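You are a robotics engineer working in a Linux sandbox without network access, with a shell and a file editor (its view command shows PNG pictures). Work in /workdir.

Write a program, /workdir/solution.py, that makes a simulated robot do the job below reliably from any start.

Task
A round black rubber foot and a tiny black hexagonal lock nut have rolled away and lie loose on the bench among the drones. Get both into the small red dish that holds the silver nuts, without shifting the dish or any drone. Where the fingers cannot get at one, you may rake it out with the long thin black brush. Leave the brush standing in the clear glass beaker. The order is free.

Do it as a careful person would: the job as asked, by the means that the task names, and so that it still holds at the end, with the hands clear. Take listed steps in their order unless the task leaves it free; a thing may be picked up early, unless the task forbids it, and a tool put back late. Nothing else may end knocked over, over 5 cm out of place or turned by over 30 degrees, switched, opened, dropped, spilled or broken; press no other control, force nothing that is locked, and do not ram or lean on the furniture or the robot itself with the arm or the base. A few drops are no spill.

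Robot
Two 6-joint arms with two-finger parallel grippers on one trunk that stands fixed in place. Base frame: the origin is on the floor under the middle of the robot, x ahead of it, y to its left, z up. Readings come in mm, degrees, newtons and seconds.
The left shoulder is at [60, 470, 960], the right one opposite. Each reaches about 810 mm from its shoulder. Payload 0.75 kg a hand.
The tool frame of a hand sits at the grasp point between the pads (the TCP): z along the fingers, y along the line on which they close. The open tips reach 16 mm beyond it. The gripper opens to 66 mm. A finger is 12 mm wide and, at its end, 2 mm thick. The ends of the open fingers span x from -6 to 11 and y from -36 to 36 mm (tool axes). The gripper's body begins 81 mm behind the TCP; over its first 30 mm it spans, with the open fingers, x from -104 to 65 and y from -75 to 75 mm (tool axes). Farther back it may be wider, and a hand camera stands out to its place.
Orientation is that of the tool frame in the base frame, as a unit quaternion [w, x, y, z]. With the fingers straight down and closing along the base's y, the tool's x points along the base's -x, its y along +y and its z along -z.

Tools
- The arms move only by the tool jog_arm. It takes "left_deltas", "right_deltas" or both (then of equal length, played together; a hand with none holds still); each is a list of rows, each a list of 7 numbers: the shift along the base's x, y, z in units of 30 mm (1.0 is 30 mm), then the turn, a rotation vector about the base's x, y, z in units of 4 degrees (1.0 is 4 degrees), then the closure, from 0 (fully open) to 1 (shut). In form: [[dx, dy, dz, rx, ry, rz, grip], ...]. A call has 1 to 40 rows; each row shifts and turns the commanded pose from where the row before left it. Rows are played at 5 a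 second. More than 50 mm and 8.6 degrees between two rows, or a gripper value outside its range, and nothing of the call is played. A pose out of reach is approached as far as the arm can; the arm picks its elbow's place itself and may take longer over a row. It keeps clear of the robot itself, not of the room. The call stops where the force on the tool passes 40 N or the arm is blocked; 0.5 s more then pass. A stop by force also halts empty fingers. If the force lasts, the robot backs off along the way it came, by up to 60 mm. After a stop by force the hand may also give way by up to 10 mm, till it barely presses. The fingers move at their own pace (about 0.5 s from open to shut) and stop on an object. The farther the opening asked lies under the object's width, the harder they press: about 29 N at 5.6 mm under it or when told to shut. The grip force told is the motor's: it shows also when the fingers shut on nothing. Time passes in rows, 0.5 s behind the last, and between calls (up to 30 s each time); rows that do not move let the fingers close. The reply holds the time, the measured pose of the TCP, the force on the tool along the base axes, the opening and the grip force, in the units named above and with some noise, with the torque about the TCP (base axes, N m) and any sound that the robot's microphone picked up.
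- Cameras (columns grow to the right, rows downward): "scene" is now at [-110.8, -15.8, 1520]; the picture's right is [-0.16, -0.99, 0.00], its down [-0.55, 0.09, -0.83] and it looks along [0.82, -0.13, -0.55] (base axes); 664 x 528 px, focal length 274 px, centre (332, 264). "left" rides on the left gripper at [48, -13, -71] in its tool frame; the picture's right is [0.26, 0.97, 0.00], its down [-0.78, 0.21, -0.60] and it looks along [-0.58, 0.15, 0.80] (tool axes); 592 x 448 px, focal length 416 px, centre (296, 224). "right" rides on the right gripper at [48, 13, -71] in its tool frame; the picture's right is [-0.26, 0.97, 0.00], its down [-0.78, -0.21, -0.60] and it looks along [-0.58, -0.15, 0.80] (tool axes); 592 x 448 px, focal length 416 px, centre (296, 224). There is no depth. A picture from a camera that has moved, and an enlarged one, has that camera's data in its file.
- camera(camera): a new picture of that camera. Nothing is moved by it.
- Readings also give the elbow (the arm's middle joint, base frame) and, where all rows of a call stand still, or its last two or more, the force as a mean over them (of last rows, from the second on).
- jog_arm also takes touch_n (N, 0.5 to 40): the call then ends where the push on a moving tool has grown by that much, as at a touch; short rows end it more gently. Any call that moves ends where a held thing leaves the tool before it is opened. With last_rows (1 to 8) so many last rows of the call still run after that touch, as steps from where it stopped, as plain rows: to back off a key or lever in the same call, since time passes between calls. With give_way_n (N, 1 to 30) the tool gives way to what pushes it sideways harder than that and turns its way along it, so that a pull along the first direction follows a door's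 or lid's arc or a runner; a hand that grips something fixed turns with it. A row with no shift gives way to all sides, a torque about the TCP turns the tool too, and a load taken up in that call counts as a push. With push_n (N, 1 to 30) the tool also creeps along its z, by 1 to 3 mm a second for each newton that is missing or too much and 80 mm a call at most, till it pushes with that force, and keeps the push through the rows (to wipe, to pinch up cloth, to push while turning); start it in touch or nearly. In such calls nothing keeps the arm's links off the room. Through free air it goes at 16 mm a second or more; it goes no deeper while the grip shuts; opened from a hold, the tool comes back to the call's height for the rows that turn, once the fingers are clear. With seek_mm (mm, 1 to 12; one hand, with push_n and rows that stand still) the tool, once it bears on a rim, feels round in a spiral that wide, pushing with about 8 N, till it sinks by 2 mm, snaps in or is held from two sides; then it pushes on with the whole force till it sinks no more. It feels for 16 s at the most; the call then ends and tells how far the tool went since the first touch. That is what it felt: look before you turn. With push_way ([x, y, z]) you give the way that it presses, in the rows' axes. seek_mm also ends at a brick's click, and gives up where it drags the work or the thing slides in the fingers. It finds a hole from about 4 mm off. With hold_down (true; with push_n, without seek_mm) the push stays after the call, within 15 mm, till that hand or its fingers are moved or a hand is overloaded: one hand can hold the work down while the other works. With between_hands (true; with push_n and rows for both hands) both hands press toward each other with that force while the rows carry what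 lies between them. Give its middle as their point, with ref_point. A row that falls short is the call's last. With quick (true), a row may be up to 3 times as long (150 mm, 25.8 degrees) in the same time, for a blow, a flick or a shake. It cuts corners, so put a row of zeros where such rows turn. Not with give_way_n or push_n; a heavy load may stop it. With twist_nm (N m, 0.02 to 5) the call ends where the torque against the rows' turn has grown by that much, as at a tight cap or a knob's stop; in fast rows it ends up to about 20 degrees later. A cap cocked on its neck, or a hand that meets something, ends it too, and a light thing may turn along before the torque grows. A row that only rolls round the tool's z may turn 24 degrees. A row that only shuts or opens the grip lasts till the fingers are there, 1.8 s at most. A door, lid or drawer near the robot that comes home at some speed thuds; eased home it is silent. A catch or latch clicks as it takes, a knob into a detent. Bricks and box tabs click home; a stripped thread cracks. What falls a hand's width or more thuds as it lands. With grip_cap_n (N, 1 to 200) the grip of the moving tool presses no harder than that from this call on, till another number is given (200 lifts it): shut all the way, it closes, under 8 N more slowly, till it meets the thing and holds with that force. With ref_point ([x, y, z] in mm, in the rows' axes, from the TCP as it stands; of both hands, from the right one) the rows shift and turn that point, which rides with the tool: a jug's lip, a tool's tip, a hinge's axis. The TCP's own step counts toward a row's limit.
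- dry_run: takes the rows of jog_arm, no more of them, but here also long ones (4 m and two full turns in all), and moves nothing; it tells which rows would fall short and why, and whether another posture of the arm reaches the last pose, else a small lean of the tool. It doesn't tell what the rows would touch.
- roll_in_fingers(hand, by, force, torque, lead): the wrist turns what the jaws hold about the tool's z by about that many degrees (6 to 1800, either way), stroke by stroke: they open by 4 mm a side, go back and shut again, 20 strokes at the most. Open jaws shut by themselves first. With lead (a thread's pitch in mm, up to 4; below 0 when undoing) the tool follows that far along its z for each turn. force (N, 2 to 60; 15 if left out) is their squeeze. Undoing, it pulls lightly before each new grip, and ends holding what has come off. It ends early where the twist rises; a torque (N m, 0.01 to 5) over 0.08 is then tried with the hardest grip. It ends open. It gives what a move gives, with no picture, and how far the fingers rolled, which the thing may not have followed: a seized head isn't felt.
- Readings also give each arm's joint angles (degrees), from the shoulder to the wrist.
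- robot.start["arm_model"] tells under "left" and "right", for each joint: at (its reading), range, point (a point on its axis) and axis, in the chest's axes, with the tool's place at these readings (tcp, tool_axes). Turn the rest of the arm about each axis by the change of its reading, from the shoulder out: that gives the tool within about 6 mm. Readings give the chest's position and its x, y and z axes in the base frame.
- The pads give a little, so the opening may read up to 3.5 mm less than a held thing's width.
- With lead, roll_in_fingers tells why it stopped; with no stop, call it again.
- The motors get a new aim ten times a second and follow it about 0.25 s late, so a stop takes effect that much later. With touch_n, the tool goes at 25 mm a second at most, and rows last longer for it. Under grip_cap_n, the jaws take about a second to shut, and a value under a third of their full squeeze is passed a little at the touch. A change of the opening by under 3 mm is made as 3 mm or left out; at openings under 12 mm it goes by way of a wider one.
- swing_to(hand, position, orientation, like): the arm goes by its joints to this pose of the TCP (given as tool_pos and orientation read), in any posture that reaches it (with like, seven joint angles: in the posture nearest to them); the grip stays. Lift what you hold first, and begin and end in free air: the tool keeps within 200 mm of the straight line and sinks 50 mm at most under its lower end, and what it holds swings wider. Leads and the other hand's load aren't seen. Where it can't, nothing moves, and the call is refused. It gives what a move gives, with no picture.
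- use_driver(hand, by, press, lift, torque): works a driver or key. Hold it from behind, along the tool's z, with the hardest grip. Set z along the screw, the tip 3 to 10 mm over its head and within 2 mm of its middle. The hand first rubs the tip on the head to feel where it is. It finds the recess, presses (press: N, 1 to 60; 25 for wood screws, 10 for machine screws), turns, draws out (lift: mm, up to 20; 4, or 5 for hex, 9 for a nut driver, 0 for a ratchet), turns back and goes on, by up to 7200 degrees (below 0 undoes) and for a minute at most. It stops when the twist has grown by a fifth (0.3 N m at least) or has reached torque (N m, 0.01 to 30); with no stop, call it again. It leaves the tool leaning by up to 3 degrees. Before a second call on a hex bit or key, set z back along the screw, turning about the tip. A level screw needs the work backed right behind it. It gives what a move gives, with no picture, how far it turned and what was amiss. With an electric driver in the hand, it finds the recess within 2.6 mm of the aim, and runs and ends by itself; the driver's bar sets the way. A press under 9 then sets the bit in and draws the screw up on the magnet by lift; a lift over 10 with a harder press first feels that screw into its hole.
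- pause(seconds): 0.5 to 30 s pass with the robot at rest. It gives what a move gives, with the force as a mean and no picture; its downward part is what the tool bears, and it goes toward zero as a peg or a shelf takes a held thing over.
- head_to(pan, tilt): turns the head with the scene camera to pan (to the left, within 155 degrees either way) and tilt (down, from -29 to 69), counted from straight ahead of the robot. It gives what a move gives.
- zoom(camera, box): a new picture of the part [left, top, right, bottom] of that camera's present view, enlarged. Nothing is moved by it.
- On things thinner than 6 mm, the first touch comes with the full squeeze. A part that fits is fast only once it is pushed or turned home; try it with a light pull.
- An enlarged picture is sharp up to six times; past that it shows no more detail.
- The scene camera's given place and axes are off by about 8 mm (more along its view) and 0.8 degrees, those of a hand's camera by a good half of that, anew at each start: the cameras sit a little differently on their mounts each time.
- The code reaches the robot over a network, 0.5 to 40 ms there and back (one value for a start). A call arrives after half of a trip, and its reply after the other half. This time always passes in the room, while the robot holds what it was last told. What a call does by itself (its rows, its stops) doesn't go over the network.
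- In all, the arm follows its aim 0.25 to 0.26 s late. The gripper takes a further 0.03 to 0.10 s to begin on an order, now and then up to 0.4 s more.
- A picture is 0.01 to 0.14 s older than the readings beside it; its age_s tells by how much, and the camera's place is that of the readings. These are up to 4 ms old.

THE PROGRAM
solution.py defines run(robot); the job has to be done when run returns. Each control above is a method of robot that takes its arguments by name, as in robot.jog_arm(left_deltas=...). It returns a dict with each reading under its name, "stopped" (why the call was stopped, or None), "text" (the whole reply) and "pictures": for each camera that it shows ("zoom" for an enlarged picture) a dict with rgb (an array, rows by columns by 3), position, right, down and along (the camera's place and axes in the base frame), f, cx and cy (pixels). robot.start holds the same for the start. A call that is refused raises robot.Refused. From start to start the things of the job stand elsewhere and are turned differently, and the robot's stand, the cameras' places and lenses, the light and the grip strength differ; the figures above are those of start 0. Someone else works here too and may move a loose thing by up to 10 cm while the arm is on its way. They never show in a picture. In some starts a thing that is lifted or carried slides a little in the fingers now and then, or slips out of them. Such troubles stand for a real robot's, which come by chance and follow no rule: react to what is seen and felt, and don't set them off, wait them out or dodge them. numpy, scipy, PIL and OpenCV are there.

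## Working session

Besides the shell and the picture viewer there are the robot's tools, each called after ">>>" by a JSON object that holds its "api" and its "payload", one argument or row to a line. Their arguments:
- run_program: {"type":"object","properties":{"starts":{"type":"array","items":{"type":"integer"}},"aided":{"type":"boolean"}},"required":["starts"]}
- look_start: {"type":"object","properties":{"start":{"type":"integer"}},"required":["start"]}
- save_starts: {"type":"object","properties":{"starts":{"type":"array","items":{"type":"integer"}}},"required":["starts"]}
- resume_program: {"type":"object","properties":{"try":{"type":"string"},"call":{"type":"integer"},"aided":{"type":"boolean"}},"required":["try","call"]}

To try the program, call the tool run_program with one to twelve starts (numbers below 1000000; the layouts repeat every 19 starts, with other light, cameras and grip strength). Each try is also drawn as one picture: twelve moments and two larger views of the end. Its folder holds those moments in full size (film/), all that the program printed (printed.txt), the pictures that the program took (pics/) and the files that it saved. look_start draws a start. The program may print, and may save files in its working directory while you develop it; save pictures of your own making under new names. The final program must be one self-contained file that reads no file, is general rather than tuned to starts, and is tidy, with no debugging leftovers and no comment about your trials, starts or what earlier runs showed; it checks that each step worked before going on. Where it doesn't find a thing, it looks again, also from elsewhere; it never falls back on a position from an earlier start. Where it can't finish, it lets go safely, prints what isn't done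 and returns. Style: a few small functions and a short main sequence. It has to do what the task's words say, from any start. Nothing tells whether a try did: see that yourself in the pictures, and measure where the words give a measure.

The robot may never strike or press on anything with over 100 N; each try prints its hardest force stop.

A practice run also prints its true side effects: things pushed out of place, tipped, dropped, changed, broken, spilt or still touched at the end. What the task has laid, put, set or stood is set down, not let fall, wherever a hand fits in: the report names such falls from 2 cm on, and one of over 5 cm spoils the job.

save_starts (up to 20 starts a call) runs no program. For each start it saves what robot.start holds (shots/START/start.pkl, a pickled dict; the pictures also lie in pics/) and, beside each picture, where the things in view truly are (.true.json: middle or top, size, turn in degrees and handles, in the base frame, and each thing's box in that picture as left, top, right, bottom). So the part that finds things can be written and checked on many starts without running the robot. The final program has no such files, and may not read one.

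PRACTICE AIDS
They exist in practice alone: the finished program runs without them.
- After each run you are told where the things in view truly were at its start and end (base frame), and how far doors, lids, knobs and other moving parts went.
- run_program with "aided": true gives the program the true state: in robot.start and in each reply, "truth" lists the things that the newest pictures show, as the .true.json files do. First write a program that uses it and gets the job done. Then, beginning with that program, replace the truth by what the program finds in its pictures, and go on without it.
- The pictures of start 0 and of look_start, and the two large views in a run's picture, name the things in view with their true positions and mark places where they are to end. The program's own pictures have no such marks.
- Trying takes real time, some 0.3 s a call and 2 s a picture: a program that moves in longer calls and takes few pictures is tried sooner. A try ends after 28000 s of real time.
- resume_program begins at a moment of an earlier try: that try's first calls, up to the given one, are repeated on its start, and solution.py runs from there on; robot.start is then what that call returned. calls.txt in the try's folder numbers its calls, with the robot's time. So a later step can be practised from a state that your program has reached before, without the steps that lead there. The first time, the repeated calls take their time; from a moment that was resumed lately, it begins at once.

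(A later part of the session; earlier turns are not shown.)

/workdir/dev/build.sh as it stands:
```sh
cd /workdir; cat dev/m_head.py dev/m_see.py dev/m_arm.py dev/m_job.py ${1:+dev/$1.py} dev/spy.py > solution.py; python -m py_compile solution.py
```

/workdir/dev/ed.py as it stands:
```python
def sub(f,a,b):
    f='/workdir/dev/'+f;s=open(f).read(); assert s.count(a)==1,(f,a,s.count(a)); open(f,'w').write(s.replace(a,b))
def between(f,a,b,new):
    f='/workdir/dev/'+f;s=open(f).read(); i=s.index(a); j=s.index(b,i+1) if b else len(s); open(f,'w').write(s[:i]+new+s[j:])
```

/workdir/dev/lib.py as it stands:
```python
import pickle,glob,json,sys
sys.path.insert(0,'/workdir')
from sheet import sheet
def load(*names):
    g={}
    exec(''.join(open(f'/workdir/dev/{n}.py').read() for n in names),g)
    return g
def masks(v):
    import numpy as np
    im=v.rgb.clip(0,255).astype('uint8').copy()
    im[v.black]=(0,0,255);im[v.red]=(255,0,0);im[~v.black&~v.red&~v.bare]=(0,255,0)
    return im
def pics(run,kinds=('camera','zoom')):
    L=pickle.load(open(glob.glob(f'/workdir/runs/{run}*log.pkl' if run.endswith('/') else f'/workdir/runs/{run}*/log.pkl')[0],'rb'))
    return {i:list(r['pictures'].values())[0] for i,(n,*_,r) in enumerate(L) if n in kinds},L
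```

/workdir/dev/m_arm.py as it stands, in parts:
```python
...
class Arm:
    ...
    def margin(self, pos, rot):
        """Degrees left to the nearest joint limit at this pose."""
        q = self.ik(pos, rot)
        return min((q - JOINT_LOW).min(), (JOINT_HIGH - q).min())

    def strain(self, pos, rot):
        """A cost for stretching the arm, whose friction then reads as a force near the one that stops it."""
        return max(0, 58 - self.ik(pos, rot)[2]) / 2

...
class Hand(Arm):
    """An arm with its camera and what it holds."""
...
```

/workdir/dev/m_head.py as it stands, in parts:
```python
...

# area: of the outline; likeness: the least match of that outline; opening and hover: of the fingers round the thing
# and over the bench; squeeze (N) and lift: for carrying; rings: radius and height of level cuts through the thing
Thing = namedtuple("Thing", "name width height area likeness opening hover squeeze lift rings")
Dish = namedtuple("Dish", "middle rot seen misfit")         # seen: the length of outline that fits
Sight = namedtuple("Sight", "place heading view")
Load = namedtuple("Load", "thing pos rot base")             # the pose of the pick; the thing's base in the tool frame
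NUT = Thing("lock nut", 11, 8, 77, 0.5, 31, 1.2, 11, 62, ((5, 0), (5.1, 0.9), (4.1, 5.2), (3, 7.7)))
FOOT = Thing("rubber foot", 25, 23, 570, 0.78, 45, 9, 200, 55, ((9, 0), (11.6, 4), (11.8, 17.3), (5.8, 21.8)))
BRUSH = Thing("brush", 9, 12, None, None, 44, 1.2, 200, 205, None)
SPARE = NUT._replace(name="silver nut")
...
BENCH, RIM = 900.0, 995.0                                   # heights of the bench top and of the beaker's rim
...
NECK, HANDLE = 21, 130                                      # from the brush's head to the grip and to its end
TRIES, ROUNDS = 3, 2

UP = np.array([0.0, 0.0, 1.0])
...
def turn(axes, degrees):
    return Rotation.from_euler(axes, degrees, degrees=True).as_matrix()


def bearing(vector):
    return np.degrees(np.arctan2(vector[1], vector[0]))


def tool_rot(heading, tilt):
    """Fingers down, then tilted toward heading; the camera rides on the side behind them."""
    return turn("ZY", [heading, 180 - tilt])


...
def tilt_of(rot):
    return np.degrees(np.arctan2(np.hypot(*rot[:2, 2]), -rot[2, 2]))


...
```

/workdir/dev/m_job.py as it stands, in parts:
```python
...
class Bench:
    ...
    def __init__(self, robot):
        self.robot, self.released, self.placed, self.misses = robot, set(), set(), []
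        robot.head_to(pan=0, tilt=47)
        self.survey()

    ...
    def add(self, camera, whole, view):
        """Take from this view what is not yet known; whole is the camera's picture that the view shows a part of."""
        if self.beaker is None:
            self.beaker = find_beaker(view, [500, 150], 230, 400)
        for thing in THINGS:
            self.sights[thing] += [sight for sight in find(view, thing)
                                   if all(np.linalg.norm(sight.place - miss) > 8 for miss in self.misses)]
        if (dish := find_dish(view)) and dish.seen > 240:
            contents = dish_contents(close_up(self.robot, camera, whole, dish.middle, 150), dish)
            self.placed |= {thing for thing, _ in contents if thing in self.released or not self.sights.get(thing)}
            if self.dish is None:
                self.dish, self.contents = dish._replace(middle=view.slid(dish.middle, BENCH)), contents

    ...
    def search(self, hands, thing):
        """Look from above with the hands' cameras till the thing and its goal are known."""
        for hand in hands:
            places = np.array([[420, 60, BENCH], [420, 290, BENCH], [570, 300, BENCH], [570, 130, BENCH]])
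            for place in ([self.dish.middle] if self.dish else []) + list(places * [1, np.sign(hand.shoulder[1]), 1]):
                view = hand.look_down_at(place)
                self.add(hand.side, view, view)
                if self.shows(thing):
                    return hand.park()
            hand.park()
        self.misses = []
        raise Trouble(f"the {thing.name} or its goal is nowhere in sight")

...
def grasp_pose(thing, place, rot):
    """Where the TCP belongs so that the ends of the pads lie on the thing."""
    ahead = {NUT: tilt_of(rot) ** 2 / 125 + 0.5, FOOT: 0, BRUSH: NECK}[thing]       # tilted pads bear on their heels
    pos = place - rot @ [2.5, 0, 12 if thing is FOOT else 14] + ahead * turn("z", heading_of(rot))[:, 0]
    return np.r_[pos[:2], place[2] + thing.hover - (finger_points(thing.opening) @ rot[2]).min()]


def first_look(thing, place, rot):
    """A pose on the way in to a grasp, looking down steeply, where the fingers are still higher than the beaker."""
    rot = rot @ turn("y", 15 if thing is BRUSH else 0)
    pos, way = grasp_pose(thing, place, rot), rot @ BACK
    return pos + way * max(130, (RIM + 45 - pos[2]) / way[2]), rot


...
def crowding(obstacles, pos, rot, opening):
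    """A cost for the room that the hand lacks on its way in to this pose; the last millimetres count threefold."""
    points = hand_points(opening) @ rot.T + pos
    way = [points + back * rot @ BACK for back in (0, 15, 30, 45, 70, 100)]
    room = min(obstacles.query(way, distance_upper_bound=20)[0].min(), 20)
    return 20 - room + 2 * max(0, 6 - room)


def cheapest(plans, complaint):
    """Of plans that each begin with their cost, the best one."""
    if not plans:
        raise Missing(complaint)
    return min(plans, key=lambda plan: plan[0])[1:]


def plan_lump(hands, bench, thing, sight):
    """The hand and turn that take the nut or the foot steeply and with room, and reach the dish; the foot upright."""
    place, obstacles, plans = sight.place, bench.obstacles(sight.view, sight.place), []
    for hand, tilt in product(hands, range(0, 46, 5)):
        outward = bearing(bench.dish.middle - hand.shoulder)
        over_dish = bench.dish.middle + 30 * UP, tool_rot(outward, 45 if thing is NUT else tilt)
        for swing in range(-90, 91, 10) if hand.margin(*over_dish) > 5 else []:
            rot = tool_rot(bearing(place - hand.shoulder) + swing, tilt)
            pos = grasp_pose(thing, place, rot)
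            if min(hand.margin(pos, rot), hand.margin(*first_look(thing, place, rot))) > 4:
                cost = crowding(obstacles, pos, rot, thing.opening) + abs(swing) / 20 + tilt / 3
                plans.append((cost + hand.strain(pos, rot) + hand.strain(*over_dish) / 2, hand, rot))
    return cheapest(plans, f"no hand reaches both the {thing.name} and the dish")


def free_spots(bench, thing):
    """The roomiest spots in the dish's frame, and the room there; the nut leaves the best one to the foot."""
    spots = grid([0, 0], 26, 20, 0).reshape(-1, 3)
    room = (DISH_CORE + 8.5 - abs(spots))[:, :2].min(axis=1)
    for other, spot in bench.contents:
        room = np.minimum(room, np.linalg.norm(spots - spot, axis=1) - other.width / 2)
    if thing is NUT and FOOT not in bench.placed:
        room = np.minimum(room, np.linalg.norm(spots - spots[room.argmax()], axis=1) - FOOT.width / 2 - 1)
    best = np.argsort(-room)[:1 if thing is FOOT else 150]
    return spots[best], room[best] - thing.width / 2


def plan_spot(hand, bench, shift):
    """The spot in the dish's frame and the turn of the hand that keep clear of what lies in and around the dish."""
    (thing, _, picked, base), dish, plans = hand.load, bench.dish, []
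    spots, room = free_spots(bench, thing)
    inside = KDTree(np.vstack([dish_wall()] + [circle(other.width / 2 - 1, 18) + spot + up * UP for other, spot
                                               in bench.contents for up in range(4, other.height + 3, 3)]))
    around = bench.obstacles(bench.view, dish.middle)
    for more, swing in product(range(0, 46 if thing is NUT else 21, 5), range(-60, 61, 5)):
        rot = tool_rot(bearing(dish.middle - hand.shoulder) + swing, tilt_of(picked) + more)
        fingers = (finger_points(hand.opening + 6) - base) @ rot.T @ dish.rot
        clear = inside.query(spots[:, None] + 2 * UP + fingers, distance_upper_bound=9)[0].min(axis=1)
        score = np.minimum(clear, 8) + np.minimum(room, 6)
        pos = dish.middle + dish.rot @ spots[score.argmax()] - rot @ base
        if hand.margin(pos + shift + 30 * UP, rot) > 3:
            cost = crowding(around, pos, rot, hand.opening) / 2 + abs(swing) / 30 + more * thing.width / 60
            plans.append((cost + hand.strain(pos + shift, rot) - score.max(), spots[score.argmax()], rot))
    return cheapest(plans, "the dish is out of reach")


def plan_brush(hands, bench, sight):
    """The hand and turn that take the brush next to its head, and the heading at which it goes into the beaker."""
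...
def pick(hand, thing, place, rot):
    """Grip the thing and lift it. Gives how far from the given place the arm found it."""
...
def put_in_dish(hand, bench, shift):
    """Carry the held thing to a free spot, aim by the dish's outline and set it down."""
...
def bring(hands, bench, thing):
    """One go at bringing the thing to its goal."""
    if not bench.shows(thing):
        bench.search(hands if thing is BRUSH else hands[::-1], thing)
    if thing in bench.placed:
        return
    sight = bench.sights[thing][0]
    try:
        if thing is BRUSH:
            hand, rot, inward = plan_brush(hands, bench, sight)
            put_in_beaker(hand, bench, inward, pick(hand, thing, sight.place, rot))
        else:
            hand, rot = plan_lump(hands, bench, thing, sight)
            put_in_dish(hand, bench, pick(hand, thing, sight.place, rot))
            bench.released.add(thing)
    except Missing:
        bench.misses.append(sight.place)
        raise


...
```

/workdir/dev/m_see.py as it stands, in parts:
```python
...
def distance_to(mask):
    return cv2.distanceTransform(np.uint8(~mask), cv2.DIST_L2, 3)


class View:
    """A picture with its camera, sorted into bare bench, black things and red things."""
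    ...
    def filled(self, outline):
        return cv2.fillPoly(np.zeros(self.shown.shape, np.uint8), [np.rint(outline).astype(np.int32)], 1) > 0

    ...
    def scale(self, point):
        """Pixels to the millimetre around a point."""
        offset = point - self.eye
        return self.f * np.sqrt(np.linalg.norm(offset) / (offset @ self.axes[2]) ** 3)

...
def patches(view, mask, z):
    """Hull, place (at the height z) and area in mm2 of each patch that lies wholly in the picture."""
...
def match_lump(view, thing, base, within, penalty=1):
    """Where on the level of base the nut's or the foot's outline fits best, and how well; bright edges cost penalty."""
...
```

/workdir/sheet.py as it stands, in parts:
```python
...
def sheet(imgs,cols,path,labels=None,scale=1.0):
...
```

View /tmp/a.png

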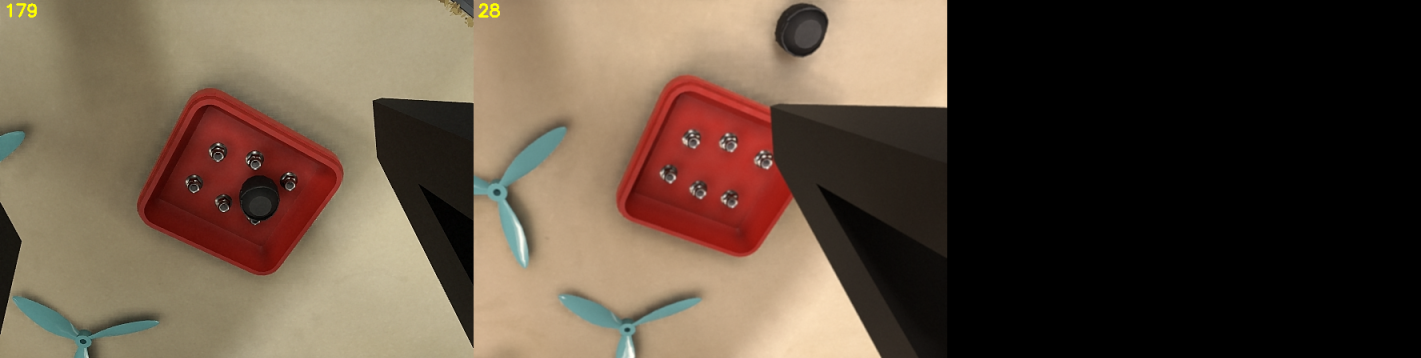

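```bash
cd /workdir/dev; python - <<'E'
from ed import *
sub('m_job.py','''        self.robot, self.released, self.placed, self.misses = robot, set(), set(), []
''','''        self.robot, self.misses = robot, []
        self.lifted, self.released, self.placed = set(), set(), set()
''')
sub('m_job.py','''            self.placed |= {thing for thing, _ in contents if thing in self.released or not self.sights.get(thing)}
''','''            gone = {thing for thing in self.lifted if thing in self.released or not self.sights[thing]}
            self.placed |= gone & {thing for thing, _ in contents}
''')
sub('m_job.py','''            put_in_dish(hand, bench, pick(hand, thing, sight.place, rot))
''','''            shift = pick(hand, thing, sight.place, rot)
            bench.lifted.add(thing)
            put_in_dish(hand, bench, shift)
''')
between('m_job.py','def plan_lump(','def free_spots(','''def plan_lump(hands, bench, thing, sight):
    """The hand and turn that take the nut or the foot steeply and with room, and from which the dish is reached."""
    place, obstacles, plans = sight.place, bench.obstacles(sight.view, sight.place), []
    for hand, tilt in product(hands, range(0, 46, 5)):
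        outward = bearing(bench.dish.middle - hand.shoulder)
        poses = [(bench.dish.middle + 30 * UP, tool_rot(outward, tilt + more)) for more in range(0, thing.roll + 1, 5)]
        strains = [hand.strain(*pose) for pose in poses if hand.margin(*pose) > 5]
        for swing in range(-90, 91, 10) if strains else []:
            rot = tool_rot(bearing(place - hand.shoulder) + swing, tilt)
            pos = grasp_pose(thing, place, rot)
            if min(hand.margin(pos, rot), hand.margin(*first_look(thing, place, rot))) > 4:
                cost = crowding(obstacles, pos, rot, thing.opening) + abs(swing) / 20 + tilt / 3
                plans.append((cost + hand.strain(pos, rot) + min(strains) / 2, hand, rot))
    return cheapest(plans, f"no hand reaches both the {thing.name} and the dish")


''')
sub('m_job.py','product(range(0, 46 if thing is NUT else 21, 5), range(-60, 61, 5))','product(range(0, thing.roll + 21, 5), range(-60, 61, 5))')
between('m_head.py','# area: of the outline','Dish = ','''# area: of the outline; likeness: the least match of that outline; opening and hover: of the fingers round the thing
# and over the bench; squeeze (N), lift and roll: how it may be carried; rings: radius and height of level cuts
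Thing = namedtuple("Thing", "name width height area likeness opening hover squeeze lift roll rings")
''')
sub('m_head.py','11, 62,','11, 62, 30,')
sub('m_head.py','200, 55,','200, 55, 0,')
sub('m_head.py','200, 205,','200, 205, None,')
E
cd ..; sh dev/build.sh;  awk 'length>120{print FILENAME": "FNR": "length}' dev/m_[hsaj]*.py
cat > dev/t30.py <<'E'
import sys;sys.path.insert(0,'/workdir/dev')
from lib import *
G=load('m_head','m_see','m_arm','m_job');globals().update(G)
np.set_printoptions(suppress=True,precision=2,linewidth=200)
P,L=pics(sys.argv[1]);ks=list(map(int,sys.argv[4:]));tp=np.array([float(sys.argv[2]),float(sys.argv[3]),900]);ims=[]
for k in ks:
    view=View(P[k]);thing=NUT
    for hull, place, area in patches(view, ~view.bare, BENCH + 0.45 * thing.height):
        if np.linalg.norm(place-tp)<30:
            short, long = sorted(cv2.minAreaRect(hull)[1]);inside = view.filled(hull);away = distance_to(inside) / view.scale(place)
            print(k,place,'area',round(area),'asp',round(long/short,2),'black',view.black[inside].mean().round(2),'wire',view.ridge[(away > 2.5) & (away < 6)].max(initial=0).round(2),'score',match_lump(view, thing, np.r_[place[:2], BENCH], 6)[1].round(2))
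    ims+=[P[k]['rgb'],masks(view)]
sheet(ims,2,'/tmp/a.png',[k for k in ks for _ in (0,1)],1.0)
E
python dev/t30.py 032_start40/ 360 -313 23 25; python dev/t30.py 032_start42/ 360 -313 23 25 38 >&2; python dev/t30.py 032_start40/ 360 -313 23 25 >/dev/null
```

```text
23 [ 357.8  -315.67  903.6 ] area 77 asp 1.07 black 0.79 wire 0.03 score 0.87
Traceback (most recent call last):
  File "/workdir/dev/t30.py", line 7, in <module>
    view=View(P[k]);thing=NUT
              ~^^^
KeyError: 25
```

View /tmp/a.png

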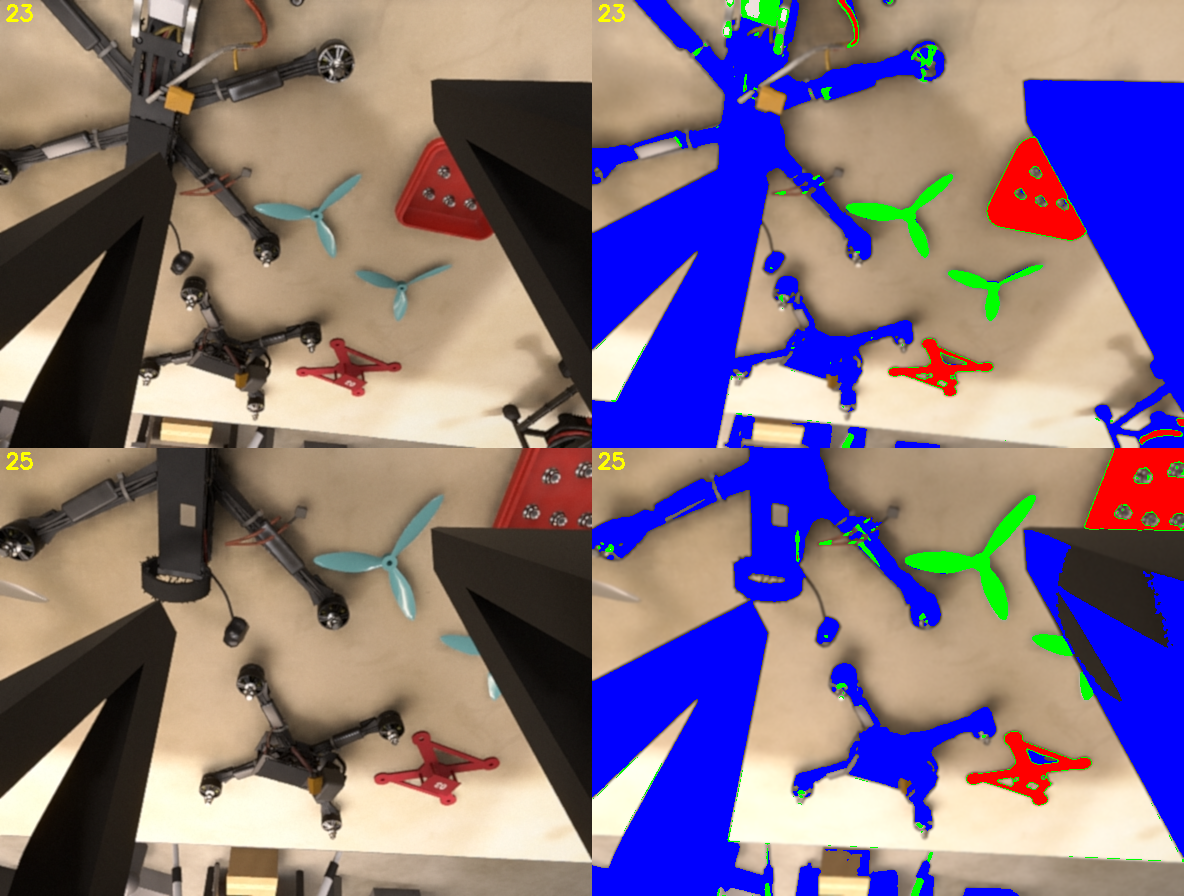

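```bash
cd /workdir/dev; python - <<'E'
from ed import *
sub('m_job.py','''            places = np.array([[420, 60, BENCH], [420, 290, BENCH], [570, 300, BENCH], [570, 130, BENCH]])
            for place in ([self.dish.middle] if self.dish else []) + list(places * [1, np.sign(hand.shoulder[1]), 1]):
''','''            places = [np.array([x, y * np.sign(hand.shoulder[1]), BENCH]) for x, y in LOOKOUTS]
            for place in ([self.dish.middle] if self.dish else []) + places:
''')
sub('m_head.py','TRIES, ROUNDS = 3, 2\n','LOOKOUTS = (330, 70), (330, 280), (430, 290), (430, 60), (570, 130), (570, 300)     # of the left hand, in a search\nTRIES, ROUNDS = 3, 2\n')
E
cd ..; sh dev/build.sh;  awk 'length>120{print FILENAME": "FNR": "length}' dev/m_[hsaj]*.py
cat > dev/t31.py <<'E'
import sys;sys.path.insert(0,'/workdir/dev')
from lib import *
G=load('m_head','m_see','m_arm','m_job');globals().update(G)
np.set_printoptions(suppress=True,precision=0,linewidth=200)
rng=np.random.default_rng(int(sys.argv[1]));seen={}
for d in sorted(glob.glob('/workdir/runs/02[1-4]*')+glob.glob('/workdir/runs/03*')): seen[int(d.split('start')[1])%19]=d
class R: pass
for lay,d in sorted(seen.items()):
    L=pickle.load(open(d+'/log.pkl','rb'));r=R();r.start=L[0][2]
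    hands=[Hand(r,s) for s in('left','right')];T={}
    for e in L[:11]:
        for t in e[2].get('truth') or []: T.setdefault(t['name'],t)
    out=[]
    for rep in range(2):
        e=np.r_[rng.uniform(-30,30),rng.uniform(-25,25),0];mv=np.r_[rng.uniform(-70,70,2)*rep,0]
        at=lambda n:np.r_[T[n]['centre'][:2],BENCH]+e
        b=R();b.placed=set();b.dish=Dish(at('nut dish'),turn('z',T['nut dish']['yaw']),300,0);b.view=R();b.view.eye=np.array([-100,0,1500.])
        b.contents=[(SPARE,np.array([x,y,0.])) for x,y in((-1,-18),(-21,11),(22,-17),(-25,-15),(28,16),(1,18))]
        b.obstacles=lambda v,p:KDTree(np.array([[0,0,0.]]));b.beaker=at('lab beaker')+95*UP
        for t,n in((NUT,'lock nut'),(FOOT,'rubber foot')):
            s=Sight((at(n) if n in T else at('flux brush')+[13,-365,0])+mv,None,None)
            try:
                h,rot=plan_lump(hands,b,t,s);pos=grasp_pose(t,s.place,rot);h.load=Load(t,pos,rot,(s.place-pos)@rot);h.opening=t.width-2
                spot,r2=plan_spot(h,b,-e);p2=b.dish.middle+b.dish.rot@spot-e-r2@h.load.base
                back=30*r2[:,0]+(75-30*r2[2,0])/r2[2,2]*r2[:,2]
                out.append(f'{n[0]}:{h.side[0]} {tilt_of(rot):.0f}>{tilt_of(r2):.0f} lift{h.margin(pos+t.lift*UP,rot):.0f} m{h.margin(p2,r2):.0f}/{h.margin(p2+back+10*UP,r2):.0f}')
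            except Trouble as x: out.append(f'FAIL {x} {s.place}')
        try: plan_brush(hands,b,Sight(at('flux brush')+[0,42,0]+mv,-90,None))
        except Trouble as x: out.append(f'FAIL {x} {at("flux brush")+mv}')
    print(lay,' | '.join(out),flush=True)
E
(python dev/t31.py 1 > /tmp/p1.txt 2>&1 & python dev/t31.py 2 > /tmp/p2.txt 2>&1; wait); cat /tmp/p1.txt; grep -c . /tmp/p2.txt; grep "FAIL\|m-\|/-\|t-" /tmp/p2.txt
```

```text
0 l:r 5>30 lift50 m18/36 | r:r 35>35 lift25 m23/37 | l:r 0>30 lift42 m18/36 | r:r 25>30 lift42 m18/30
1 l:r 0>25 lift46 m22/36 | r:r 20>25 lift43 m19/28 | l:r 0>25 lift47 m22/36 | r:r 25>25 lift35 m18/27
2 l:r 0>10 lift49 m24/28 | r:r 0>5 lift34 m20/16 | l:r 0>10 lift46 m24/28 | r:r 5>5 lift15 m19/15
3 l:r 15>35 lift47 m18/33 | r:l 10>10 lift21 m16/20 | l:r 10>35 lift51 m18/32 | r:l 5>10 lift5 m16/21
4 l:r 0>5 lift47 m17/18 | r:r 5>5 lift50 m20/16 | l:r 0>5 lift47 m17/18 | r:r 0>5 lift48 m20/16
5 l:r 10>35 lift49 m16/36 | r:l 20>25 lift10 m13/28 | l:r 10>35 lift43 m16/35 | r:l 30>30 lift30 m21/37
6 l:r 5>30 lift53 m19/36 | r:l 30>30 lift6 m37/45 | l:r 5>30 lift44 m19/36 | r:r 35>35 lift24 m16/37
7 l:r 0>20 lift44 m16/26 | r:r 30>30 lift29 m21/32 | l:r 0>20 lift45 m16/27 | r:r 15>25 lift50 m18/30
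8 l:r 5>30 lift50 m19/35 | r:r 35>35 lift24 m18/36 | l:r 10>30 lift52 m18/33 | r:r 40>40 lift15 m25/29
9 l:r 5>30 lift49 m18/36 | r:r 35>35 lift21 m19/35 | l:r 10>30 lift37 m18/36 | r:r 40>40 lift18 m25/27
10 l:r 0>30 lift44 m18/35 | r:r 30>35 lift32 m17/35 | l:r 5>30 lift48 m18/36 | r:r 35>35 lift24 m17/34
11 l:r 0>25 lift43 m21/34 | r:r 25>30 lift37 m17/35 | l:r 0>25 lift46 m21/35 | r:r 20>30 lift42 m18/36
12 l:r 0>20 lift48 m17/28 | r:r 15>20 lift45 m17/20 | l:r 0>20 lift45 m16/27 | r:r 20>20 lift41 m18/22
13 l:r 5>30 lift51 m22/39 | r:l 30>30 lift6 m19/22 | l:r 5>30 lift53 m22/39 | r:r 35>35 lift19 m18/37
14 l:r 0>20 lift48 m24/33 | r:r 20>25 lift42 m18/29 | l:r 0>20 lift48 m24/34 | r:r 20>25 lift42 m17/28
15 l:r 0>15 lift46 m18/26 | r:r 15>15 lift24 m15/14 | l:r 0>15 lift48 m18/26 | r:r 10>15 lift46 m17/17
16 l:r 0>25 lift46 m20/34 | r:r 20>25 lift9 m18/26 | l:r 0>25 lift29 m19/33 | r:l 35>35 lift27 m18/36
17 l:r 0>30 lift46 m22/38 | r:l 15>15 lift16 m19/25 | l:r 0>30 lift46 m23/39 | r:l 20>20 lift7 m26/34
18 l:r 5>35 lift51 m21/35 | r:l 10>10 lift8 m32/29 | l:r 0>35 lift43 m19/38 | r:r 25>30 lift36 m20/34
19
```

```bash
cd /workdir; sed -i 's/11, 62, 30,/11, 62, 40,/' dev/m_head.py; sh dev/build.sh
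```

```text
(no output)
```

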